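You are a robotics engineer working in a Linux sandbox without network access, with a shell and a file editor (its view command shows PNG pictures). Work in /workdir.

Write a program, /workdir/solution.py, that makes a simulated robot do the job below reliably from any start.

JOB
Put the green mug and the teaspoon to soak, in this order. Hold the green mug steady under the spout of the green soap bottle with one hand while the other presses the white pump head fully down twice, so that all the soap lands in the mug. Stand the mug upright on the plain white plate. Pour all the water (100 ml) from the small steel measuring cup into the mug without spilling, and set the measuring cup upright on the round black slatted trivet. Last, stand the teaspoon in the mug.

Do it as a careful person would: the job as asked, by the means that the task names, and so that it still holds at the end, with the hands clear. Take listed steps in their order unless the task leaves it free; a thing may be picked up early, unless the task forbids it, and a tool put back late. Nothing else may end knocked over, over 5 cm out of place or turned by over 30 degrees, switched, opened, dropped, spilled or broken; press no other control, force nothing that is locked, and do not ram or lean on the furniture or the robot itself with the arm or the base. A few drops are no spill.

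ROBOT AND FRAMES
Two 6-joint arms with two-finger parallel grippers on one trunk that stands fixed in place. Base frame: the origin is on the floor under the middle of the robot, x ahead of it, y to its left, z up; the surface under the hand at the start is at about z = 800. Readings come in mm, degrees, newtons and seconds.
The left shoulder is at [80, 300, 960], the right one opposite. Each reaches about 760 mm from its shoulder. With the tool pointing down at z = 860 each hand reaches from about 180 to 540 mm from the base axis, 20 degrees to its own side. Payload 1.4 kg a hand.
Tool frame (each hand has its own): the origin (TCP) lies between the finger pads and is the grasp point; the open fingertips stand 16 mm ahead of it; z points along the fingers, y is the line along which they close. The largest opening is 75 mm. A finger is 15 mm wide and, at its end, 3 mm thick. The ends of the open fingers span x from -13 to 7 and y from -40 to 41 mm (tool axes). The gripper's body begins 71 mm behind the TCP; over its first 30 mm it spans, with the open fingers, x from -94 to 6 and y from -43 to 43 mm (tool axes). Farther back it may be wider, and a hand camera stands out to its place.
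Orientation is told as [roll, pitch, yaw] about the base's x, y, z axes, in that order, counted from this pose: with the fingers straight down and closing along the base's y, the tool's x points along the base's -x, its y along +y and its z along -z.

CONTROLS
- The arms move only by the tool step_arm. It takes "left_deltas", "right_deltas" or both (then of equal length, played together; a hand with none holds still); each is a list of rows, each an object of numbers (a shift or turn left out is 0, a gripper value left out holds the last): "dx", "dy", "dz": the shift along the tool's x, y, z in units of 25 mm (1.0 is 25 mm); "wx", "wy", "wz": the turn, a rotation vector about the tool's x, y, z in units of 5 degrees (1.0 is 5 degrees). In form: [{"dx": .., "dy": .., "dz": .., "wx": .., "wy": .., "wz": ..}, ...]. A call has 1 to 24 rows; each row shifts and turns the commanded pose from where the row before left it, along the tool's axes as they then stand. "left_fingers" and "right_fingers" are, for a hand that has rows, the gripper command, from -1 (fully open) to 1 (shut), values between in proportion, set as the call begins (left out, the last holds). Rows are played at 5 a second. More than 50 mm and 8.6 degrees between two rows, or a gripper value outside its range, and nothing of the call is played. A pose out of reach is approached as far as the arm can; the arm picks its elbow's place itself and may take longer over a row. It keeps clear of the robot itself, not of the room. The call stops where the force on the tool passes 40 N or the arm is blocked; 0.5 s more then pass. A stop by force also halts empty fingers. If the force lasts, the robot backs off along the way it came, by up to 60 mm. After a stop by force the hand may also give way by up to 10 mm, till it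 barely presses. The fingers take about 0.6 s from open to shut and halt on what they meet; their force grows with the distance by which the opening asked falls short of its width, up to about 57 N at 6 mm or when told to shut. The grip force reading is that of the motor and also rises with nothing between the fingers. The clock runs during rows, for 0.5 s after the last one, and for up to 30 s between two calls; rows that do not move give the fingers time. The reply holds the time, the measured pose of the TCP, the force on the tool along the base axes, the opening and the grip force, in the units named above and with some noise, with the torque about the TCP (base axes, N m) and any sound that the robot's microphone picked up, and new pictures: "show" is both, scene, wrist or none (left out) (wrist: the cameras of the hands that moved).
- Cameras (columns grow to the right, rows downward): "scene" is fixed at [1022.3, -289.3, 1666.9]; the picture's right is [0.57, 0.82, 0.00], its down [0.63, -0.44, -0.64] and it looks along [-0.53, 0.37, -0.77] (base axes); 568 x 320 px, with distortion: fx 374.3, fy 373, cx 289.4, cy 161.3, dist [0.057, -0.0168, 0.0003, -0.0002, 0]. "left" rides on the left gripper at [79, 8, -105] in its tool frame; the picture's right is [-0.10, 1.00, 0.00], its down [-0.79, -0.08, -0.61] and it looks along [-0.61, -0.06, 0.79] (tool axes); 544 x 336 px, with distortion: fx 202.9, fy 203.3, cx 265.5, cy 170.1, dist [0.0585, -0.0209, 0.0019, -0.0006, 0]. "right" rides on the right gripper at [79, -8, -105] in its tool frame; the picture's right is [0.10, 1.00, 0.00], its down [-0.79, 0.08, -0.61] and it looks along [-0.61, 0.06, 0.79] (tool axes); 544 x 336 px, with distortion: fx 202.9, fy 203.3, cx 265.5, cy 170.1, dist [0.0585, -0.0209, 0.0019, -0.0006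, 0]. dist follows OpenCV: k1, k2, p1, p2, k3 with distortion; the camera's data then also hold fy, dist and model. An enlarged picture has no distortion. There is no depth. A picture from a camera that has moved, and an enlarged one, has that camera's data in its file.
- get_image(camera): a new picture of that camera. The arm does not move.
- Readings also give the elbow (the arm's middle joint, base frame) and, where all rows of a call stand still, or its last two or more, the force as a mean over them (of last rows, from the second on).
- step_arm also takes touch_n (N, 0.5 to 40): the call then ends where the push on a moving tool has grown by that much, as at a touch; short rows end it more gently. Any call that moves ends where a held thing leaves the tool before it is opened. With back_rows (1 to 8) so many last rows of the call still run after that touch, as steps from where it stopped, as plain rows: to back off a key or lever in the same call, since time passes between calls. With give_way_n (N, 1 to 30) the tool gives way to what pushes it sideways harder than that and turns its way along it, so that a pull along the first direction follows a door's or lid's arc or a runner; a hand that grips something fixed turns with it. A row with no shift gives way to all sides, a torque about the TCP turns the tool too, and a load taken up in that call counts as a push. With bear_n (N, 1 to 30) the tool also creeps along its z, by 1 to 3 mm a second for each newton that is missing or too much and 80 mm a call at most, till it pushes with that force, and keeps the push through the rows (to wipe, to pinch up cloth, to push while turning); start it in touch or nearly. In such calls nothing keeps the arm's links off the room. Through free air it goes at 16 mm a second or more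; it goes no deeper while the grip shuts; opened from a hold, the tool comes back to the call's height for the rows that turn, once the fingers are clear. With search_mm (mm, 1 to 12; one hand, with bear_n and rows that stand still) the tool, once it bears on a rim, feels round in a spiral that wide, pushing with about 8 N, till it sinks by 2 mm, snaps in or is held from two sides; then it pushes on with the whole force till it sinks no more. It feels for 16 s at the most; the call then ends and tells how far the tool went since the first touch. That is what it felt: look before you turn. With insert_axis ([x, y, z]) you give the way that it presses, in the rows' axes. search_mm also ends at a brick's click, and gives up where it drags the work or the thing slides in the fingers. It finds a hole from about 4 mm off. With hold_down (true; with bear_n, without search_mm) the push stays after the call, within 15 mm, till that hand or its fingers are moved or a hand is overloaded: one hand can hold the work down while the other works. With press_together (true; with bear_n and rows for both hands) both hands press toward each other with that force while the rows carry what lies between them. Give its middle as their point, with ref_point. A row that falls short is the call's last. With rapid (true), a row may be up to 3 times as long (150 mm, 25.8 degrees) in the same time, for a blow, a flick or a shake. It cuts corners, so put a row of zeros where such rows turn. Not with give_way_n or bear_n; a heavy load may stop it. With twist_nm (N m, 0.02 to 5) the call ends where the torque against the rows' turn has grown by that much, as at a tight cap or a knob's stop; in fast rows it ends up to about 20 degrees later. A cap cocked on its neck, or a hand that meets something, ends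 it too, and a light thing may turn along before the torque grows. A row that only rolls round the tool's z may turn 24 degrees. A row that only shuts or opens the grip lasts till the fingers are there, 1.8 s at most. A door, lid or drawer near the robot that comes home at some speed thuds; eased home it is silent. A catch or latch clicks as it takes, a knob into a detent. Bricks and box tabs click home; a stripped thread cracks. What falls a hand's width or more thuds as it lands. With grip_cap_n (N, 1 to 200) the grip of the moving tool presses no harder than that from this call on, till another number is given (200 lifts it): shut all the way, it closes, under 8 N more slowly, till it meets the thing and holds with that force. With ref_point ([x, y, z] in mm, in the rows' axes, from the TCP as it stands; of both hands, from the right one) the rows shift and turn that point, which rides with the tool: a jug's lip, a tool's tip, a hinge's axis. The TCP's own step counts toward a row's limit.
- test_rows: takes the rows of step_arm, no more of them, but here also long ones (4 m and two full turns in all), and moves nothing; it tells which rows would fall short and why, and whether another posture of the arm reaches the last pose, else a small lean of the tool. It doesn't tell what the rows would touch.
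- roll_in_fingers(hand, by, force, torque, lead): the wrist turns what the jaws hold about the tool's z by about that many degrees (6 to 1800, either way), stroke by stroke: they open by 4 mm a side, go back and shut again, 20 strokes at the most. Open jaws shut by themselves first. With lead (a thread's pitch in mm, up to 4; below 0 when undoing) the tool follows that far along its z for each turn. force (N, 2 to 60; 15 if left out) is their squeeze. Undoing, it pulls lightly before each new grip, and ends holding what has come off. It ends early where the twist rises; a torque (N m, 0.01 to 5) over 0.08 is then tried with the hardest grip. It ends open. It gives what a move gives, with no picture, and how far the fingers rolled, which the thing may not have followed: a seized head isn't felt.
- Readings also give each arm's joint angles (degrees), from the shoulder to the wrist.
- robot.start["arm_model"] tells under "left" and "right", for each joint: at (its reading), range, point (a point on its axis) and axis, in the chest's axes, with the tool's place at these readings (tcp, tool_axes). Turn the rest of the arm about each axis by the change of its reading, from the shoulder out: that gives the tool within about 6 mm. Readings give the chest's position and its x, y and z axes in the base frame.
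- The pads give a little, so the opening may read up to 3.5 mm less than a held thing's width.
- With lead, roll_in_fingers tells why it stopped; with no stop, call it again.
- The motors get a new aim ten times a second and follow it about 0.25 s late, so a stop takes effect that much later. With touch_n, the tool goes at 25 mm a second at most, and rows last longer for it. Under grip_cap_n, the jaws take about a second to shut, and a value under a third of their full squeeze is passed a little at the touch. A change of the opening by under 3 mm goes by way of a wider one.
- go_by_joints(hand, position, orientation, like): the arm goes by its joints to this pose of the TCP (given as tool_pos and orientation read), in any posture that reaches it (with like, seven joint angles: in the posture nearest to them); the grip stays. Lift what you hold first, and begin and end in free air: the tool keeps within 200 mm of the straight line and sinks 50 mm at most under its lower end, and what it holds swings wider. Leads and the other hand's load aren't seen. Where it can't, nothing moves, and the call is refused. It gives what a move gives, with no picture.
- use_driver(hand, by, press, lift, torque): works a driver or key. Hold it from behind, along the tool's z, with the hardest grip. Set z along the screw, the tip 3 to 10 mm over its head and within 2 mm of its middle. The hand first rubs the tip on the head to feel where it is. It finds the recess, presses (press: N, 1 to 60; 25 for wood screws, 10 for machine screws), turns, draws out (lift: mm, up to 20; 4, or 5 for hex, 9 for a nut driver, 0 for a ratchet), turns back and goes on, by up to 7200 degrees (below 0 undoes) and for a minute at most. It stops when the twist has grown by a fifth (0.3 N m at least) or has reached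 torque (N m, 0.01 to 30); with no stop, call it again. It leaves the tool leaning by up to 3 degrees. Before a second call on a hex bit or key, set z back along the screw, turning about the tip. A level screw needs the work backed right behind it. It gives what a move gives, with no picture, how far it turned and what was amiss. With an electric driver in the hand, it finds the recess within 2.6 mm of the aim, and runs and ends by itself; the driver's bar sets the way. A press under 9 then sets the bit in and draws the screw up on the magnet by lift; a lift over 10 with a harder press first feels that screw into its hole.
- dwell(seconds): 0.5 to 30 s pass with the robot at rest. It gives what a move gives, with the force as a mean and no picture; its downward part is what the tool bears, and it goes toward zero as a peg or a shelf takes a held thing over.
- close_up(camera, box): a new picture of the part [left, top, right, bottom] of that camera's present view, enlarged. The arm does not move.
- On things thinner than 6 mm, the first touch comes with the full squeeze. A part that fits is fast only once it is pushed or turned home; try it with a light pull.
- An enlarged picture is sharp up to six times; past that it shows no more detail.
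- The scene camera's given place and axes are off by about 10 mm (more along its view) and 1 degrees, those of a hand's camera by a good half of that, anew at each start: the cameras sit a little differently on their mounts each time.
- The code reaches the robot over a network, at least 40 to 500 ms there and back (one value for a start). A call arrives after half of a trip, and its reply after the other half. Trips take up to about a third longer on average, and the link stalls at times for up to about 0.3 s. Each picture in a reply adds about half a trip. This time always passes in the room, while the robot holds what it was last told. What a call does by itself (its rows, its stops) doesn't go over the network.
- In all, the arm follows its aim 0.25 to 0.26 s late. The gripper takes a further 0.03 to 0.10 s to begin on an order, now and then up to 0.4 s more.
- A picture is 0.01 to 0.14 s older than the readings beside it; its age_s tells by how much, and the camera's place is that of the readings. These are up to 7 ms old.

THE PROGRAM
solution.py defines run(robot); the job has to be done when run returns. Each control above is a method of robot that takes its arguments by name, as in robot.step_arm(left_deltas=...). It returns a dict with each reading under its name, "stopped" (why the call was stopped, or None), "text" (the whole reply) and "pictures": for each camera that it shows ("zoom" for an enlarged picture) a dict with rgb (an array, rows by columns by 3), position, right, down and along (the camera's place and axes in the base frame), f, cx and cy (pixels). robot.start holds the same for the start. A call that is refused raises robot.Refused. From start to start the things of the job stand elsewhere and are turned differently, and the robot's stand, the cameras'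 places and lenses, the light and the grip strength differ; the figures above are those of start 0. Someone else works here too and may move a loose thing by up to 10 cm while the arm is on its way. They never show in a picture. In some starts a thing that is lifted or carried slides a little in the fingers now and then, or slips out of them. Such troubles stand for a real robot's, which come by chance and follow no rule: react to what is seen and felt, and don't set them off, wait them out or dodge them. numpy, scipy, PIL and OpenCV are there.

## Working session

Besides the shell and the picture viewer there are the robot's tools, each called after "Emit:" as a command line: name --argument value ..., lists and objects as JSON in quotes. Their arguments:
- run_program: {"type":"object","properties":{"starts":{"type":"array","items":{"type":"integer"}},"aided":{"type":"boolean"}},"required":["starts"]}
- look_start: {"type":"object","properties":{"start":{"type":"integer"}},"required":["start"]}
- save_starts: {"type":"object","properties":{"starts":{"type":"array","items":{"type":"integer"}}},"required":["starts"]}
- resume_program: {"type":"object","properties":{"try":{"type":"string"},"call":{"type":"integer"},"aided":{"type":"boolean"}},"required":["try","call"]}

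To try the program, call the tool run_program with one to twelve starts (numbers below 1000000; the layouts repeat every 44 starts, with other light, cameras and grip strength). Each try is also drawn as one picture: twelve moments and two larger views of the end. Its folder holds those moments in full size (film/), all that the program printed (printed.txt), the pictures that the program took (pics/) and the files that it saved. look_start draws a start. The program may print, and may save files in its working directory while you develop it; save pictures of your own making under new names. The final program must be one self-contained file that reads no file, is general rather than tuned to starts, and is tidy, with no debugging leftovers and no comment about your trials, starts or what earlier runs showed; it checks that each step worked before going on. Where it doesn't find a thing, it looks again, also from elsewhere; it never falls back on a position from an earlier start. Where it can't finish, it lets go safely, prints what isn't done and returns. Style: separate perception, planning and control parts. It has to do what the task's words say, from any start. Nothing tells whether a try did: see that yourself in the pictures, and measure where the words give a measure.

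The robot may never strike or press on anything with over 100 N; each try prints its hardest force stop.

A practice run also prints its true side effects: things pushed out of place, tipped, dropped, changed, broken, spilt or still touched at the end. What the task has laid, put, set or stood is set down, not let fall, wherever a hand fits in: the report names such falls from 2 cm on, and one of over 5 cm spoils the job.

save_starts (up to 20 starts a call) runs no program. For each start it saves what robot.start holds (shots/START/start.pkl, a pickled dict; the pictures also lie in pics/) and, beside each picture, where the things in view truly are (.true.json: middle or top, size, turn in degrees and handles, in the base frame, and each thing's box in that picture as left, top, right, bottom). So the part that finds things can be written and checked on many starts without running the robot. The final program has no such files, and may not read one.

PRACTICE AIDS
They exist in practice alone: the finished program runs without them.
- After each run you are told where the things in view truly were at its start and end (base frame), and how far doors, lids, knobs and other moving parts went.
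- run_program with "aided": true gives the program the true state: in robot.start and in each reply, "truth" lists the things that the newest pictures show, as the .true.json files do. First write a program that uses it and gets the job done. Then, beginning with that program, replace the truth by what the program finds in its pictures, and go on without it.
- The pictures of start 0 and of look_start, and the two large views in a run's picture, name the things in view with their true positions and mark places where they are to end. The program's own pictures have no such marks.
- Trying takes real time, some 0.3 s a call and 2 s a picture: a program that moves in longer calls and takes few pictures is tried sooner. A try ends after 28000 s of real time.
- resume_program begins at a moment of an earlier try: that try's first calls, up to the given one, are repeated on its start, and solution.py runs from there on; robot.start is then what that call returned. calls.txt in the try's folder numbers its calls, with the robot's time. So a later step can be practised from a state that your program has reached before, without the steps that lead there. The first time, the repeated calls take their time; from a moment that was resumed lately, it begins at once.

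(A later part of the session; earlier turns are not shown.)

```bash
cd /workdir; cat src/e_job.py
```

```text
from d_control import *  # dev-only

# ======================================================================================
# THE JOB
# ======================================================================================

NEEDED = ("bottle", "trivet", "mug", "plate", "cup", "spoon")
EMPTY_WEIGHT, WATER_WEIGHT = {"mug": 3.15, "cup": 0.8, "spoon": 0.2}, 1.0
SETTLING = {"mug": (2.5, 2.5, 1.5, 0.5, 0.5, 3.0), "cup": (2.5, 2.5, 1.5, 0.5, 0.5, 3.0), "spoon": (5.0, 9.0, 0.3, 0.5, 0.5, 7.0)}
CENTRE_OF_MASS = {"mug": (4.0, 0.0, 45.0), "cup": (12.0, 0.0, 25.0), "spoon": (30.0, 0.0, 8.0)}


class Scout:
    """Moves the hands' cameras about to find the things and to keep track of them."""

    def __init__(self, robot, arms):
        self.robot, self.belief = robot, Belief(robot.start)
        self.sight = Sight(robot, self.belief)
        self.planner = Planner(self.belief, self.sight.table)
        self.mover = Mover(arms, self.planner)
        self.sure, self.last_place = set(), {}
        self.first_views = [View(side, [robot.start["pictures"][side]]) for side in SIDES]
        for view in self.first_views:
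            self.sight.see_fingers(view)

    def leave_start(self):
        """Get both hands clear of the tall things that may stand right beside them."""
        for view in [self.sight.overview()] + self.first_views:
            self.sight.track_all(view)
            self.sight.find_missing(view, ("bottle", "mug", "roll", "trivet"))
        for side in SIDES:
            self.mover.arms[side].fingers(NARROW)
            self.mover.rise(side, CLEAR_HEIGHT)
        self.mover.floor = TABLE_Z + 235.0
        for side in SIDES:
            self.mover.park(side)

    def observe(self, view, names=Sight.ORDER, steady=()):
        """Take in a view. What a hand's camera has seen is sure; what is gone from its place is not."""
        verdicts = self.sight.track_all(view, names, steady)
        for name, verdict in verdicts.items():
            if verdict is False or name in self.sight.turn_votes:
                self.sure.discard(name)
            elif verdict and view.camera != "scene":
                self.sure.add(name)
        return verdicts

    def survey(self):
        """Find the things and map the table, from the scene camera and from above with each hand."""
        sight, mover = self.sight, self.mover
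        overview = sight.overview()
        sight.find_missing(overview, Sight.ORDER[:-1])
        sight.map_table(overview)
        sight.find_missing(overview, ("spoon",))
        mover.floor = TABLE_Z + 235.0
        for side in SIDES:
            for joints in SURVEY[side]:
                if mover.go(side, joints):
                    view = sight.hand_view(side)
                    self.observe(view)
                    sight.find_missing(view, NEEDED + ("roll",))
            mover.park(side)
        mover.floor = TABLE_Z
        for name in NEEDED:
            with suppress(GiveUp):
                self.locate(name)
        self.map_table()

    def map_table(self):
        """Map the table anew, with the empty hands out of the way."""
        for side in SIDES:
            self.mover.park(side)
        overview = self.sight.overview()
        self.observe(overview)
        self.sight.map_table(overview)

    def look_at(self, point, earlier):
        """A view of a point from a free hand, from a new direction if possible."""
        options = [(cost, side, joints) for side in SIDES if self.mover.held(side) is None
                   for cost, joints in viewpoints(self.planner.space(side, other_arm=False), self.belief, point, earlier)]
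        for _, side, joints in sorted(options, key=lambda option: option[0]):
            if self.mover.held(other_side(side)) is None:
                self.mover.park(other_side(side))
            if self.mover.go(side, joints):
                earlier.append(self.belief.camera(side)[:3, 3])
                return self.sight.hand_view(side)
        return None

    def places_to_search(self, name):
        spots = self.sight.table.spots()
        guess = self.last_place.get(name, np.array([520.0, 0.0, TABLE_Z]))
        return [np.r_[spots[i], TABLE_Z] for i in peaks(spots, -length(spots - guess[:2]), 170.0, 8)]

    def lose(self, name, decoy=False):
        """Forget where a thing was; with decoy, something else was taken for it."""
        self.last_place[name] = self.belief.pose(name)[:3, 3]
        if decoy:
            self.sight.decoys[name].append(self.last_place[name])
        self.belief.forget(name)
        self.sight.turn_votes.pop(name, None)
        self.sure.discard(name)

    def locate(self, name):
        """Make sure of where a thing stands and how it is turned, looking from elsewhere if need be."""
        belief, earlier, searched, doubts = self.belief, [], 0, 0
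        for _ in range(24):
            if name in self.sure or name in belief.holder:
                return
            if searched == 8:
                self.sight.decoys[name].clear()
            if name not in belief.anchor and searched % 4 == 0:
                for side in SIDES:
                    if self.mover.held(side) is None:
                        self.mover.park(side)
                self.sight.find_missing(self.sight.overview(), (name,))
            if name in belief.anchor:
                point = belief.pose(name)[:3, 3]
            else:
                places = self.places_to_search(name)
                point, searched = places[searched % len(places)], searched + 1
            view = self.look_at(point, earlier)
            if view is not None:
                self.sight.find_missing(view, (name,))
                verdict = self.observe(view).get(name, True)
                doubts = 0 if verdict else doubts + 1
                if verdict is False or doubts > 2:
                    self.lose(name, decoy=True)
                    doubts = 0
        raise GiveUp(f"the {name} was not found")

    def spoon_stands(self):
        """Look for the spoon in the mug, from afar and then from near by."""
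        mouth, earlier = carry(self.belief.pose("mug"), MUG_HEIGHT * UP), []
        for attempt in range(3):
            view = self.look_at(mouth, earlier) if attempt else self.sight.scene_view(mouth, 130.0)
            if view is not None and self.observe(view).get("mug") and self.sight.spoon_stands(view):
                return True
        return False

    def check(self, side, names):
        """Look at things with a hand's camera and with the scene camera; complain if one is not where it was.

        Returns the verdicts of the hand's camera.
        """
        belief = self.belief
        before = {name: belief.pose(name) for name in names if name not in belief.holder}
        near = self.observe(self.sight.hand_view(side))
        middle = np.mean([belief.pose(name)[:3, 3] for name in names], 0) + 40.0 * UP
        afar = self.observe(self.sight.scene_view(middle, 170.0), steady=[name for name in near if near[name] and name not in belief.holder])
        for name, pose in before.items():
            if not near[name] and (afar[name] is False or near[name] is False and not afar[name]):
                self.lose(name)
                raise Trouble(f"the {name} is gone from its place")
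            change = untwist(inverse(pose) @ belief.pose(name))
            if length(change[:2]) > 15.0 or name in self.sight.turn_votes or abs(change[5]) > 12.0 and len(MARKS[name][1]):
                raise Trouble(f"the {name} has been moved")
        return {name: near[name] for name in names}


@dataclass
class Step:
    """One step of the job: what it is, the thing in hand, what else it needs, its station and its action."""
    text: str
    thing: str
    needs: str
    station: callable
    action: callable


class Job:
    PATIENCE = 8

    def __init__(self, scout):
        self.scout, self.belief, self.sight = scout, scout.belief, scout.sight
        self.planner, self.mover, self.arms = scout.planner, scout.mover, scout.mover.arms
        self.side, self.grasp, self.taken_at, self.finished = None, None, None, []
        self.strokes, self.weight = 0, dict(EMPTY_WEIGHT, cup=EMPTY_WEIGHT["cup"] + WATER_WEIGHT)
        self.steps = [
            Step("soap in the mug", "mug", "bottle", lambda: SoapStation(self.planner), self.pump_soap),
            Step("mug on the plate", "mug", "plate", lambda: seat_station(self.belief, "mug", "plate"), self.set_down),
            Step("water in the mug", "cup", "mug", lambda: PourStation(self.belief), self.pour),
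            Step("measuring cup on the trivet", "cup", "trivet", lambda: seat_station(self.belief, "cup", "trivet"), self.set_down),
            Step("teaspoon in the mug", "spoon", "mug", lambda: spoon_station(self.belief), self.stand_spoon),
        ]

    # ---- The order of things ----

    def run(self):
        troubles = 0
        while self.steps:
            try:
                if troubles:
                    self.recover()
                self.do_step()
                self.review()
                troubles = 0
            except Trouble as trouble:
                print(f"{self.steps[0].text}: {trouble}")
                self.planner.letdowns[self.side, self.grasp] += 0.5
                troubles += 1
                if troubles > self.PATIENCE:
                    raise GiveUp(str(trouble)) from trouble

    def do_step(self):
        """Do the next step, taking its thing up, or laying it down to take it in a better way, as needed."""
        step, name = self.steps[0], self.steps[0].thing
        ahead = [later for later in self.steps if later.thing == name]
        for side in SIDES:
            if self.mover.held(side) not in (None, name):
                self.put_away(side)
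        for _ in range(8):
            for needed in [name] + [later.needs for later in ahead]:
                self.scout.locate(needed)
            stations = [later.station() for later in ahead]
            if name not in self.belief.holder:
                self.take(name, stations)
                continue
            side = self.belief.holder[name]
            station, costs = self.planner.next_station(name, stations, side, self.present_grasp(name))
            way = self.bring(side, station, costs, (step.needs,) if station is stations[0] else ())
            if way is None:
                self.put_away(side)
                self.planner.letdowns[side, self.grasp] += 3.0
                raise Trouble(f"the {name} cannot be brought to its place")
            if station is stations[0]:
                step.action(side, step.station, way)
                self.finished.append(self.steps.pop(0))
                return
            self.set_down(side, lambda: station, way)
        raise Trouble(f"no hold on the {name} serves")

    def seated(self, name, support):
        offset = (self.belief.pose(name) - self.belief.pose(support))[:2, 3]
        return length(offset) < SOLIDS[support].drums[0][0] - 45.0

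    def review(self):
        """Take a step up again if its thing no longer stands on its support."""
        if not self.steps:
            self.scout.observe(self.sight.overview())
        for step in [step for step in self.finished if step.needs in PROFILES]:
            if {step.thing, step.needs} <= self.belief.anchor.keys() and not self.seated(step.thing, step.needs):
                self.finished.remove(step)
                self.steps.insert(0, step)
                raise Trouble(f"the {step.thing} has left the {step.needs}")

    def recover(self):
        """Find out what the hands still hold and get the empty ones clear."""
        for side, arm in self.arms.items():
            name = self.mover.held(side)
            if name is not None and not self.has_grip(side):
                self.scout.lose(name)
                arm.load = 0.0
            if self.mover.held(side) is None:
                if arm.opening < NARROW - 2.0:
                    arm.fingers(NARROW)
                self.mover.rise(side, min(self.belief.tool(side)[2, 3] + HOVER, 1020.0))
        self.review()

    def wind_up(self):
        """Set down whatever is still held and clear the hands."""
        for side in SIDES:
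            name = self.mover.held(side)
            try:
                if name is not None and self.has_grip(side):
                    self.put_away(side)
                self.mover.park(side)
            except Trouble as trouble:
                print(f"clearing the {side} hand: {trouble}")

    # ---- Taking, bringing and setting down ----

    def hold(self, name):
        return inverse(self.belief.local(name))

    def present_grasp(self, name):
        return replace(self.grasp, hold=self.hold(name))

    def tool_for(self, station, pose):
        """The tool's pose that brings the held thing to a pose on its way at a station."""
        return pose @ station.holds(self.present_grasp(station.name))[0]

    def has_grip(self, side):
        return self.grasp.widths[0] <= self.arms[side].opening <= self.grasp.widths[1]

    def check_grip(self, side):
        if not self.has_grip(side):
            raise Trouble(f"the {self.mover.held(side)} is no longer in the fingers")

    def reach_over(self, name, stations):
        """Bring an open hand over a thing. Returns the hand, the grasp and the tool's pose for it in the thing's frame."""
        for side, grasp, tool in self.planner.picks(name, stations)[:8]:
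            relative = inverse(self.belief.pose(name)) @ tool
            self.mover.park(other_side(side))
            if abs(self.arms[side].opening - grasp.opening) > 3.0:
                self.arms[side].fingers(grasp.opening)
            if self.mover.go_to(side, raised(tool, HOVER), lambda: self.scout.check(side, (name,))):
                return side, grasp, relative
        self.scout.sure.discard(name)
        self.scout.locate(name)
        self.scout.map_table()
        raise Trouble(f"no hand gets at the {name}")

    def take(self, name, stations):
        belief, mover = self.belief, self.mover
        side, self.grasp, relative = self.reach_over(name, stations)
        self.side, arm, lowest = side, self.arms[side], 9.0 if name == "spoon" else 0.0
        if self.scout.check(side, (name,))[name] is False:
            self.scout.lose(name, decoy=True)
            raise Trouble(f"this is not the {name}")
        for height in (HOVER - 8.0, lowest):
            mover.aim(side, raised(belief.pose(name) @ relative, height))
            self.scout.check(side, (name,))
        mover.aim(side, raised(belief.pose(name) @ relative, lowest))
        if name == "spoon":
            arm.load_point = FINGERTIP
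            mover.glide(side, belief.pose(name) @ relative, 0.2, load=-1.8)
        arm.fingers(0.0)
        if not self.has_grip(side):
            arm.fingers(self.grasp.opening)
            mover.glide(side, raised(mover.goal(side), HOVER), load=0.0)
            self.scout.sure.discard(name)
            raise Trouble(f"the fingers missed the {name}")
        off = untwist(inverse(relative) @ inverse(belief.pose(name)) @ belief.tool(side))
        hold = self.grasp.meant @ twist(off * [1, 0, 1, 0, 1, 0] * (name != "spoon"))
        belief.hold(name, side, inverse(hold), [3.0, 2.0, 3.0, 3.0, 3.0, 4.0])
        self.lift(side, name)

    def lift(self, side, name):
        mover, start, level = self.mover, self.mover.goal(side), self.belief.pose(name)[2, 3]
        self.taken_at = start
        if name != "spoon":
            self.arms[side].load_point = carry(self.belief.local(name), CENTRE_OF_MASS[name])
        mover.glide(side, raised(start, 4.0), 0.2, load=self.weight[name])
        mover.glide(side, raised(start, mover.headroom(side, start)), 0.3)
        self.check_grip(side)
        if name == "spoon":
            views = [self.sight.hand_view(side), self.sight.scene_view(self.belief.pose(name)[:3, 3], 150.0)]
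            self.sight.choose_hold(views, name, spoon_holds(self.grasp, self.arms[side].opening), [4.0, 1.5, 4.0, 6.0, 7.0, 6.0])
        self.scout.check(side, (name,))
        if name != "spoon" and self.present_grasp(name).has_slid():
            landing, resting = self.present_grasp(name).touchdown(SOLIDS[name].drums[0][0])
            self.release(side, stood_up(mover.goal(side) @ inverse(landing), level), landing, resting)
            raise Trouble(f"the {name} slid in the fingers")

    def bring(self, side, station, costs, watched=()):
        """Carry the held thing to the start of one of a station's ways, and tell which, if any."""
        self.mover.park(other_side(side))
        watch = (lambda: self.scout.check(side, watched)) if watched else None
        for way in np.argsort(costs)[:6]:
            if np.isfinite(costs[way]) and self.mover.go_to(side, self.tool_for(station, station.paths[way, 0]), watch):
                self.check_grip(side)
                return way
        return None

    def confirm(self, side, station, way, names):
        """Look at the held thing, which is named first, and at others; make sure that the way still works."""
        self.scout.check(side, names)
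        if not self.planner.works(station().only(way), side, self.present_grasp(names[0])):
            raise Trouble(f"the {names[0]} needs another way")

    def put_away(self, side):
        """Lay the held thing on bare table, or else where it was taken."""
        name = self.mover.held(side)
        space = self.planner.space(side, other_arm=False)
        origin = Station(name, descents(self.taken_at[None] @ inverse(self.grasp.meant)), np.zeros(1))
        for place in (spare_station(self.belief, space, name), origin):
            way = self.bring(side, place, place.rate(space, self.present_grasp(name)))
            if way is not None:
                return self.set_down(side, lambda: place, way)
        if length((self.mover.goal(side) - self.taken_at)[:3, 3]) > HOVER + 15.0:
            raise Trouble(f"there is no place for the {name}")
        self.release(side, origin.paths[0, -1], *origin.holds(self.present_grasp(name)))

    def set_down(self, side, station, way):
        mover, name, supports = self.mover, station().name, station().meets
        self.confirm(side, station, way, (name,) + supports)
        mover.aim(side, self.tool_for(station(), raised(station().paths[way, -1], 30.0)))
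        self.scout.check(side, (name,) + supports)
        seat, (landing, resting) = station().paths[way, -1], station().holds(self.present_grasp(name))
        if name != "spoon":
            mover.aim(side, raised(seat, 8.0) @ landing, 0.3)
        self.release(side, seat, landing, resting)
        for support in supports:
            self.scout.locate(name)
            self.scout.locate(support)
            if not self.seated(name, support):
                raise Trouble(f"the {name} is not on the {support}")

    def release(self, side, seat, landing, resting):
        """Lower the held thing onto a seat close under it, let go and lift the hand."""
        belief, mover, name = self.belief, self.mover, self.mover.held(side)
        if name == "spoon":
            mover.glide(side, raised(seat, 4.0) @ resting, 0.2)
        else:
            down = [between(mover.goal(side), seat @ landing, 4), between(seat @ landing, raised(seat, -3.0) @ resting, 4)]
            mover.sweep(side, np.concatenate(down), 0.1, load=-1.0)
        self.check_grip(side)
        righted, level = self.hold(name) @ inverse(resting), TABLE_Z if on_table(seat) else seat[2, 3]
        belief.define(name, lambda x: stood_up(belief.pose(name, x) @ righted, level), SETTLING[name])
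        mover.glide(side, mover.goal(side), load=0.0)
        self.arms[side].fingers(self.grasp.opening)
        mover.glide(side, raised(mover.goal(side), HOVER + 3.0))
        self.scout.sure.discard(name)
        self.scout.observe(self.sight.hand_view(side))

    # ---- Soap ----

    def hold_under_nozzle(self, side, station, way):
        self.confirm(side, station, way, ("mug", "bottle"))
        self.mover.aim(side, soap_paths(self.belief)[0][way, -1] @ self.hold("mug"), 0.3)

    def pump_soap(self, side, station, way):
        presser = other_side(side)
        self.hold_under_nozzle(side, station, way)
        self.scout.check(side, ("mug", "bottle"))
        presses = self.reach_pump(presser, station())
        press = next(presses)
        while self.strokes < 2:
            for height in (20.0, 9.0):
                self.scout.check(presser, ("mug", "bottle"))
                self.mover.aim(presser, raised(press_paths(self.belief)[0][press, 1], height), 0.3)
            self.catch_the_stream(side, station, way)
            path = press_paths(self.belief)[0][press]
            if self.arms[presser].can_stroke(self.mover.space(presser).joints(path[-1])):
                self.press_pump(presser, path)
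            else:
                press = next(presses)
        self.sight.rest(3.0)
        self.mover.park(presser)
        before, under = soap_paths(self.belief)[0][way]
        self.mover.glide(side, before @ inverse(under) @ self.mover.goal(side), 0.3)

    def reach_pump(self, side, station):
        """Bring shut fingers over the pump head, in one way after another that leaves room for the other arm."""
        holder, presses = other_side(side), station.presses[side]
        beside = holder_beads(self.planner.space(holder), self.arms[holder].goal, self.present_grasp("mug"))
        costs = np.array([press.cost_beside(*beside) for press in presses])
        self.arms[side].fingers(0.0, 20.0)
        for i in np.argsort(costs)[:min(np.isfinite(costs).sum(), 6)]:
            if self.mover.go_to(side, press_paths(self.belief)[0][presses[i].way, 0]):
                yield presses[i].way
        raise Trouble("the free hand does not get at the pump")

    def catch_the_stream(self, side, station, way):
        """Make sure that the nozzle is well inside the mouth of the mug."""
        for _ in range(3):
            self.scout.check(side, ("mug", "bottle"))
            self.check_grip(side)
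            mouths = carry(np.array([self.belief.pose("mug"), soap_paths(self.belief)[0][way, -1]]), MUG_HEIGHT * UP)
            if length((mouths[0] - mouths[1]) * [1.0, 1.0, 0.5]) < 5.0:
                return
            self.hold_under_nozzle(side, station, way)
        raise Trouble("the mug does not stay under the nozzle")

    def on_pump(self, side, touch):
        """Whether the head bears the fingertips, whose command lies below it."""
        off = carry(self.belief.tool(side), FINGERTIP) - carry(touch, FINGERTIP)
        return abs(off[2]) < 10.0 and length(off[:2]) < 13.0

    def press_pump(self, side, path):
        arm, (above, touch, _) = self.arms[side], path
        arm.load_point = FINGERTIP
        self.mover.glide(side, raised(touch, -1.0), 0.1)
        self.mover.glide(side, raised(touch, -2.0), 0.2, load=-17.0 / arm.softness())
        borne = self.on_pump(side, touch)
        if borne:
            self.strokes += 1
            arm.stroke(self.mover.space(side).joints(raised(self.belief.tool(side), -PUMP_STROKE)))
            if not self.on_pump(side, touch):
                print("the fingers left the pump head during a stroke")
        self.mover.glide(side, touch, 0.3, load=0.0)
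        self.mover.glide(side, above, 0.3)
        if not borne:
            raise Trouble("the fingers missed the pump head")

    # ---- Water ----

    def pour(self, side, station, way):
        belief, mover = self.belief, self.mover

        def tipping(first, last):
            return pouring(belief.pose("mug"), np.linspace(first, last, 20), *PourStation.WAYS[way]) @ self.hold("cup")

        self.confirm(side, station, way, ("cup", "mug"))
        mover.aim(side, raised(tipping(0.0, 0.0)[0], 8.0))
        self.scout.check(side, ("cup", "mug"))
        mover.sweep(side, tipping(0.0, 22.0))
        self.arms[side].settle()
        self.scout.check(side, ("cup", "mug"))
        mover.aim(side, tipping(22.0, 22.0)[0])
        self.check_grip(side)
        mover.sweep(side, tipping(22.0, PourStation.LAST_ANGLE), 1.0, EMPTY_WEIGHT["cup"])
        self.sight.rest(2.0)
        self.scout.observe(self.sight.hand_view(side), ("cup",))
        emptied = lean_of(belief.pose("cup")) > 92.0
        self.sight.rest(2.0)
        mover.sweep(side, np.concatenate([tipping(PourStation.LAST_ANGLE, 0.0), raised(tipping(0.0, 0.0)[:1], PourStation.LIFT)]), 0.8)
        if not emptied:
            raise Trouble("the cup did not tip far enough")
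        self.weight.update(cup=EMPTY_WEIGHT["cup"], mug=EMPTY_WEIGHT["mug"] + WATER_WEIGHT)

    # ---- Spoon ----

    def lower_spoon(self, side, station, way):
        self.confirm(side, station, way, ("spoon", "mug"))
        self.mover.aim(side, raised(station().paths[way, 0], -8.0) @ self.hold("spoon"))
        self.confirm(side, station, way, ("spoon", "mug"))
        above, mouth, inside = station().paths[way] @ self.hold("spoon")
        self.mover.aim(side, raised(above, -10.0))
        self.mover.aim(side, mouth, 0.3)
        self.mover.glide(side, inside, 0.2)

    def stand_spoon(self, side, station, way):
        mover, above = self.mover, self.mover.goal(side)
        try:
            self.lower_spoon(side, station, way)
        except Trouble:
            if self.has_grip(side):
                mover.glide(side, above)
                raise
        self.arms[side].fingers(self.grasp.opening)
        self.scout.lose("spoon")
        mover.back_off(side)
        mover.park(side)
        if not self.scout.spoon_stands():
            raise Trouble("the spoon is not seen in the mug")


def run(robot):
    arms = {side: Arm(robot, side) for side in SIDES}
    scout = Scout(robot, arms)
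    job = Job(scout)
    try:
        scout.leave_start()
        scout = Scout(robot, arms)
        scout.sight.rest(0.5)
        job = Job(scout)
        scout.survey()
        job.run()
    except (Trouble, GiveUp, robot.Refused) as reason:
        print(f"Giving up: {reason}")
    job.wind_up()
    print("Not done: " + ", ".join(step.text for step in job.steps) if job.steps else "All done.")
```

```bash
cd /workdir; cat src/d_control.py src/a_geometry.py
```

```text
from c_planning import *  # dev-only

# ======================================================================================
# CONTROL: moving the soft arms
# ======================================================================================

ROW_SHIFT, ROW_TURN, ROW_JOINT = 42.0, 7.0, 7.0
MAX_ROWS, EASE_ROWS = 24, 3
FULL_OPENING = 75.0


class Arm:
    """One arm. Paths are joint angles as the motors read them.

    The command leads each joint by its friction and is raised by the sag under the load.
    """

    def __init__(self, robot, side):
        self.robot, self.side, self.listener = robot, side, None
        self.load_point, self.load = np.zeros(3), 0.0
        self._read(robot.start)
        self._forget_command()

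    def _read(self, reply):
        self.reply = reply
        self.joints = read_joints(reply, self.side)
        self.opening = reply[self.side + "_gripper_width"]

    def _forget_command(self):
        self.aim, self.goal = self.joints.copy(), self.joints.copy()
        self.lead, self.bias = np.zeros(6), np.zeros(6)

    def _sag(self, joints, load):
        return joint_sag(joints, self.side, self.load_point, load)

    def rows(self, aims):
        """Rows of step_arm that take the command through these joint angles."""
        poses = forward(np.vstack([self.aim, aims]), self.side)
        steps = untwist(inverse(poses[:-1]) @ poses[1:]) / np.repeat([25.0, 5.0], 3)
        return [dict(zip(("dx", "dy", "dz", "wx", "wy", "wz"), map(float, step))) for step in steps]

    def _play(self, aims, **options):
        reply = self.robot.step_arm(**{self.side + "_deltas": self.rows(aims)}, **options)
        self._read(reply)
        self.listener(reply)
        self.aim = aims[-1]
        if reply["stopped"]:
            self._forget_command()
            raise Trouble(f"the {self.side} arm was stopped: {reply['stopped']}")

    def follow(self, path, speed=1.0, load=None):
        """Go along a path; with load, the weight that is borne changes to it on the way."""
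        path = np.vstack([self.goal, path])
        loads = np.linspace(self.load, self.load if load is None else load, len(path))
        leads = [self.lead]
        for step in np.diff(path, axis=0):
            leads.append(np.clip(leads[-1] + 2.0 * step, -DEADBAND, DEADBAND))
        aims = np.vstack([self.aim, (path + self.bias + leads - self._sag(path, loads))[1:]])
        aims = np.clip(aims, JOINT_LOW - [0, 1, 1.5, 0.7, 0.7, 0.7], JOINT_HIGH + 0.7)
        poses = forward(aims, self.side)
        steps = untwist(inverse(poses[:-1]) @ poses[1:])
        cost = np.max([length(steps[:, :3]) / ROW_SHIFT, length(steps[:, 3:]) / ROW_TURN,
                       np.abs(np.diff(aims, axis=0)).max(1) / ROW_JOINT], axis=0) / speed
        progress = np.r_[0.0, np.cumsum(cost + 1e-6)]
        self.goal, self.lead, self.load = path[-1], leads[-1], loads[-1]
        calls = int(np.ceil(progress[-1] / (MAX_ROWS - EASE_ROWS - 1)))
        for call in range(calls):
            share = progress[-1] / calls
            count = int(np.ceil(share)) + (EASE_ROWS if share > 0.4 else 1)
            pace = np.minimum(np.minimum(np.arange(count), np.arange(count)[::-1]) + 1.0, EASE_ROWS + 1)
            at = share * (call + np.cumsum(pace) / pace.sum())
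            self._play(np.stack([np.interp(at, progress, column) for column in aims.T], -1))

    def miss(self):
        """How far the tool reads from where it should be."""
        return length(forward(self.joints, self.side)[:3, 3] - forward(self.goal, self.side)[:3, 3])

    def hindered(self):
        """Whether a joint trails its command by more than friction and load explain."""
        return (np.abs(self.aim + self._sag(self.joints, self.load) - self.joints) > DEADBAND + 2.0).any()

    def settle(self):
        """Nudge the command until the joints read what they should."""
        for within in (2.0, 2.0, 2.0, 5.0, 5.0, 5.0):
            error = self.goal - self.joints
            if self.miss() < within and np.abs(error).max() < within / 2.0 or within > 2.0 and self.hindered():
                return
            way = np.sign(error) * (np.abs(error) > 0.3 * DEADBAND)
            slack = np.where(way == 0, 0.0, way * DEADBAND - self.lead)
            self.bias += np.where(np.abs(slack) < 0.5 * DEADBAND, 0.9 * error * np.abs(way),
                                  way * np.maximum(np.abs(error) - np.abs(slack), 0.0))
            self.lead = self.lead + slack
            self.follow(self.goal[None], 0.5)

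    def fingers(self, opening, force=200.0):
        """Open to a width; at zero, shut with at most that force."""
        command = float(np.clip(1.0 - 2.0 * opening / FULL_OPENING, -1.0, 1.0))
        self._play(np.tile(self.aim, (6, 1)), grip_cap_n=force, **{self.side + "_fingers": command})

    def _pressing(self, bottom):
        return np.linspace(self.aim, pressing_aim(bottom, self.side) + self.bias + self.lead, 9)

    def can_stroke(self, bottom):
        """Whether the robot would play the whole command of a stroke."""
        return "fall short" not in self.robot.test_rows(**{self.side + "_deltas": self.rows(self._pressing(bottom)[1:])})["text"]

    def stroke(self, bottom):
        """Press down toward these joint angles with the pump's force and let up again, in one call."""
        down = self._pressing(bottom)
        self._play(np.vstack([down[1:], np.tile(down[-1], (6, 1)), down[-2::-1]]))

    def softness(self):
        """How far the load's point sinks for each newton."""
        places = carry(forward(np.array([self.goal, self.goal + self._sag(self.goal, 1.0)]), self.side), self.load_point)
        return places[0, 2] - places[1, 2]


class Mover:
    """Moves both arms among the things. Poses are where the tools truly are."""

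    WATCH_DISTANCE = 90.0

    def __init__(self, arms, planner):
        self.arms, self.planner, self.belief = arms, planner, planner.belief
        self.floor = TABLE_Z
        for arm in arms.values():
            arm.listener = self.belief.read

    def held(self, side):
        return next((name for name, holder in self.belief.holder.items() if holder == side), None)

    def space(self, side):
        return self.planner.space(side, hollow=("mug",), floor=self.floor)

    def go(self, side, joints, watch=None):
        """Take an arm to a posture along a free route, if there is one; call watch shortly before it arrives."""
        arm, name = self.arms[side], self.held(side)
        if np.abs(joints - arm.goal).max() < 0.5:
            return True
        hold, speed = (None, 0.9) if name is None else (inverse(self.belief.local(name)), 0.6)
        legs = joint_room(joints) > 0.0 and Router(self.space(side), arm.opening, name, hold).route(arm.goal, joints)
        for leg in legs or ():
            near = length(forward(leg, side)[:, :3, 3] - forward(joints, side)[:3, 3]) < self.WATCH_DISTANCE
            if watch is not None and near[-1] and not near[0]:
                arm.follow(leg[:near.argmax()], speed)
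                watch()
                leg = leg[near.argmax():]
            arm.follow(leg, speed)
        return bool(legs)

    def go_to(self, side, tool, watch=None):
        return self.go(side, self.space(side).joints(tool), watch)

    def sweep(self, side, tools, speed=0.4, load=None):
        """Take the tool through these poses."""
        path = self.space(side).joints(tools)
        if joint_room(path).min() < -1.0:
            raise Trouble(f"the {side} arm does not reach")
        self.arms[side].follow(path, speed, load)

    def goal(self, side):
        return self.space(side).tool(self.arms[side].goal)

    def glide(self, side, tool, speed=0.4, load=None):
        self.sweep(side, between(self.goal(side), tool, 8), speed, load)

    def aim(self, side, tool, speed=0.4):
        """Go straight to a pose and correct what the soft joints leave."""
        self.glide(side, tool, speed)
        self.arms[side].settle()
        if self.arms[side].miss() > 9.0:
            raise Trouble(f"something holds the {side} hand up")

    def rise(self, side, height):
        """Lift an empty hand out from among the things."""
        arm = self.arms[side]
        if self.belief.tool(side)[2, 3] < height - 15.0:
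            for leg in way_up(self.planner.space(side, hollow=("mug",)), arm.goal, arm.opening, height) or ():
                arm.follow(leg, 0.5)

    def headroom(self, side, tool):
        """How far to lift a thing that has been taken at this pose: something may stand out over it."""
        name, heights = self.held(side), np.array([22.0, 35.0, HOVER])
        load = load_beads(name, inverse(self.belief.local(name)))
        costs = self.space(side).strain(raised(tool, heights)[:, None], self.arms[side].opening, load, tuple(PROFILES))
        return heights[np.argmin(costs - 0.03 * heights)]

    def back_off(self, side):
        """Draw open fingers back from what they have let go of, as far as there is room, and lift them."""
        space, start = self.planner.space(side, hollow=("mug",)), self.goal(side)
        aways = start @ shift(np.outer([-35.0, -22.0, -10.0, 0.0], UP))
        costs = space.strain(np.stack([aways, raised(aways, 30.0), raised(aways, 60.0)], 1), self.arms[side].opening)
        away = aways[np.argmin(costs + [0.0, 0.5, 1.0, 1.5])] if np.isfinite(costs).any() else start
        self.glide(side, away, 0.2, load=0.0)
        self.glide(side, raised(away, 60.0))

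    def park(self, side):
        if not self.go(side, PARK[side]):
            self.rise(side, CLEAR_HEIGHT)
            if not self.go(side, PARK[side]):
                raise Trouble(f"the {side} arm finds no way back")
"""Soak a mug and a teaspoon: soap, plate, water, trivet, spoon.

The file has five parts: geometry, perception, planning, control and the job itself.
Lengths are in mm, angles in degrees, forces in N. Poses are 4x4 matrices in the base frame.
"""
from collections import Counter
from contextlib import suppress
from dataclasses import dataclass, field, replace

import cv2
import numpy as np
from scipy.spatial.distance import cdist
from scipy.spatial.transform import Rotation

# ======================================================================================
# GEOMETRY: poses, the arms, the things of the job
# ======================================================================================

TABLE_Z = 800.0
SIDES = ("left", "right")
SIGN = {"left": 1.0, "right": -1.0}
UP = np.array([0.0, 0.0, 1.0])


class Trouble(Exception):
    """A step did not work out; it may be tried again."""


class GiveUp(Exception):
    """The job cannot be finished."""


def other_side(side):
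    return "right" if side == "left" else "left"


def wrap(angle):
    return (np.asarray(angle) + 180.0) % 360.0 - 180.0


def length(vectors):
    return np.linalg.norm(vectors, axis=-1)


def direction(azimuth):
    """Horizontal unit vectors."""
    a = np.radians(azimuth)
    return np.stack([np.cos(a), np.sin(a), np.zeros_like(a)], -1)


def azimuth_of(vectors):
    return np.degrees(np.arctan2(vectors[..., 1], vectors[..., 0]))


def shift(offset):
    offset = np.asarray(offset, float)
    result = np.tile(np.eye(4), offset.shape[:-1] + (1, 1))
    result[..., :3, 3] = offset
    return result


def turn(axis, angle):
    """Turn about the x, y or z axis."""
    angle = np.radians(np.asarray(angle, float))
    i, j = {"x": (1, 2), "y": (2, 0), "z": (0, 1)}[axis]
    result = np.tile(np.eye(4), angle.shape + (1, 1))
    result[..., i, i] = result[..., j, j] = np.cos(angle)
    result[..., j, i] = np.sin(angle)
    result[..., i, j] = -np.sin(angle)
    return result


def twist(six):
    """Pose from a shift and a rotation vector."""
    six = np.asarray(six, float)
    result = shift(six[..., :3])
    matrices = Rotation.from_rotvec(np.radians(six[..., 3:]).reshape(-1, 3)).as_matrix()
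    result[..., :3, :3] = matrices.reshape(six.shape[:-1] + (3, 3))
    return result


def untwist(poses):
    """Shift and rotation vector of a pose."""
    vectors = Rotation.from_matrix(poses[..., :3, :3].reshape(-1, 3, 3)).as_rotvec()
    return np.concatenate([poses[..., :3, 3], np.degrees(vectors).reshape(poses.shape[:-2] + (3,))], -1)


def inverse(poses):
    result = np.zeros_like(poses)
    result[..., :3, :3] = np.swapaxes(poses[..., :3, :3], -1, -2)
    result[..., :3, 3] = -(result[..., :3, :3] @ poses[..., :3, 3:])[..., 0]
    result[..., 3, 3] = 1.0
    return result


def carry(poses, points):
    """Points given in a frame, seen from the frame's parent."""
    points = np.asarray(points, float)
    if points.ndim == 1:
        return poses[..., :3, :3] @ points + poses[..., :3, 3]
    return points @ np.swapaxes(poses[..., :3, :3], -1, -2) + poses[..., None, :3, 3]


def standing(x, y, yaw=0.0, z=TABLE_Z):
    """Pose of a thing that stands upright."""
    x, y, yaw, z = np.broadcast_arrays(x, y, yaw, z)
    return shift(np.stack([x, y, z], -1)) @ turn("z", yaw)


def yaw_of(poses):
    return azimuth_of(poses[..., :3, 0])


def lean_of(poses):
    return np.degrees(np.arccos(np.clip(poses[..., 2, 2], -1.0, 1.0)))


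def on_table(pose):
    return pose[2, 3] < TABLE_Z + 4.0 and lean_of(pose) < 3.0


def stood_up(poses, level):
    """Where things with these poses stand once they are let go on a level."""
    return standing(poses[..., 0, 3], poses[..., 1, 3], yaw_of(poses), level)


def between(first, last, count):
    """Evenly spaced poses on the straight way from one pose to another."""
    return first @ twist(np.linspace(0.0, 1.0, count)[:, None] * untwist(inverse(first) @ last))


# ---- The arm. Joints: base yaw, shoulder, elbow, wrist pitch, wrist side, roll. ----

FINGERS_DOWN = np.diag([-1.0, 1.0, -1.0, 1.0])
UPPER_ARM = 264.0
FOREARM = np.array([245.0, 0.0, 60.0])
SHOULDER_OFFSET = 20.0
WRIST_LINK = 74.0
WRIST_TO_TCP = np.array([44.0, 0.0, 166.3])
JOINT_LOW = np.array([-130.0, -86.0, 16.0, -87.0, -87.0, -117.0])
JOINT_HIGH = np.array([130.0, 116.0, 173.0, 87.0, 87.0, 117.0])
STIFFNESS = np.array([80.0, 80.0, 80.0, 10.0, 10.0, 10.0])
DEADBAND = np.array([0.2, 0.55, 0.48, 0.4, 0.4, 0.35])


def arm_root(side):
    return np.array([60.0, 300.0 * SIGN[side], 960.0])


def pointing(position, heading, tilt):
    """Tool pose whose fingers close level and tilt from straight down toward a heading."""
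    return shift(position) @ turn("z", heading) @ turn("y", -np.asarray(tilt, float)) @ FINGERS_DOWN


def link_poses(joints, side):
    """Frames of the six joints, and the tool's."""
    q = np.moveaxis(np.asarray(joints, float), -1, 0)
    base = shift(arm_root(side)) @ turn("z", q[0])
    upper = base @ shift([SHOULDER_OFFSET, 0, 0]) @ turn("y", q[1])
    fore = upper @ shift([0, 0, UPPER_ARM]) @ turn("y", q[2] - 90.0)
    pitch = fore @ shift(FOREARM) @ turn("y", q[3] - 90.0)
    wrist = pitch @ shift([0, 0, -WRIST_LINK]) @ turn("x", q[4])
    roll = wrist @ turn("z", q[5])
    return base, upper, fore, pitch, wrist, roll, roll @ FINGERS_DOWN @ shift(WRIST_TO_TCP)


def forward(joints, side):
    return link_poses(joints, side)[-1]


def backward(poses, side):
    """Joint angles for tool poses; NaN where the wrist is out of reach."""
    wrist = carry(poses, -WRIST_TO_TCP) - arm_root(side)
    yaw = azimuth_of(wrist)
    hand = turn("z", -yaw) @ poses @ FINGERS_DOWN
    pitch = np.arctan2(hand[..., 0, 2], hand[..., 2, 2])
    sideways = np.degrees(np.arcsin(np.clip(-hand[..., 1, 2], -1.0, 1.0)))
    roll = np.degrees(np.arctan2(hand[..., 1, 0], hand[..., 1, 1]))
    out = length(wrist[..., :2]) - SHOULDER_OFFSET + WRIST_LINK * np.sin(pitch)
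    up = wrist[..., 2] + WRIST_LINK * np.cos(pitch)
    fore = length(FOREARM)
    cosine = (out ** 2 + up ** 2 - UPPER_ARM ** 2 - fore ** 2) / (2.0 * UPPER_ARM * fore)
    bend = np.arccos(np.where(np.abs(cosine) <= 1.0, cosine, np.nan))
    shoulder = np.degrees(np.arctan2(out, up) - np.arctan2(fore * np.sin(bend), UPPER_ARM + fore * np.cos(bend)))
    elbow = np.degrees(bend + np.arctan2(FOREARM[2], FOREARM[0]))
    return np.stack([yaw, shoulder, elbow, wrap(np.degrees(pitch) + 180.0 - shoulder - elbow), sideways, roll], -1)


def joint_room(joints):
    """Degrees left to the nearest joint limit; negative where there is no solution."""
    room = np.minimum(joints - JOINT_LOW, JOINT_HIGH - joints).min(-1)
    return np.where(np.isnan(room), -99.0, room)


def joint_sag(joints, side, point, weight):
    """How far the soft joints give under a weight that hangs at a point of the tool."""
    *frames, tool = link_poses(joints, side)
    where = carry(tool, point)
    torques = [(np.cross(where - frame[..., :3, 3], -UP) * frame[..., :3, axis]).sum(-1)
               for frame, axis in zip(frames, (2, 1, 1, 1, 0, 2))]
    return np.degrees(np.stack(torques, -1) / 1000.0 / STIFFNESS) * np.asarray(weight)[..., None]


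def read_joints(reply, side):
    rotation = Rotation.from_euler("xyz", reply[side + "_orientation"], degrees=True)
    tool = twist(np.r_[reply[side + "_tool_pos"], np.degrees(rotation.as_rotvec())]) @ FINGERS_DOWN
    joints = backward(tool, side)
    if np.isnan(joints).any() or joints[2] < 30.0:
        a, sign = reply[side + "_joint angles"], SIGN[side]
        joints = np.array([-sign * a[0], a[1], a[3], a[4], sign * (a[5] - 90.0), sign * a[6]])
    return joints
```

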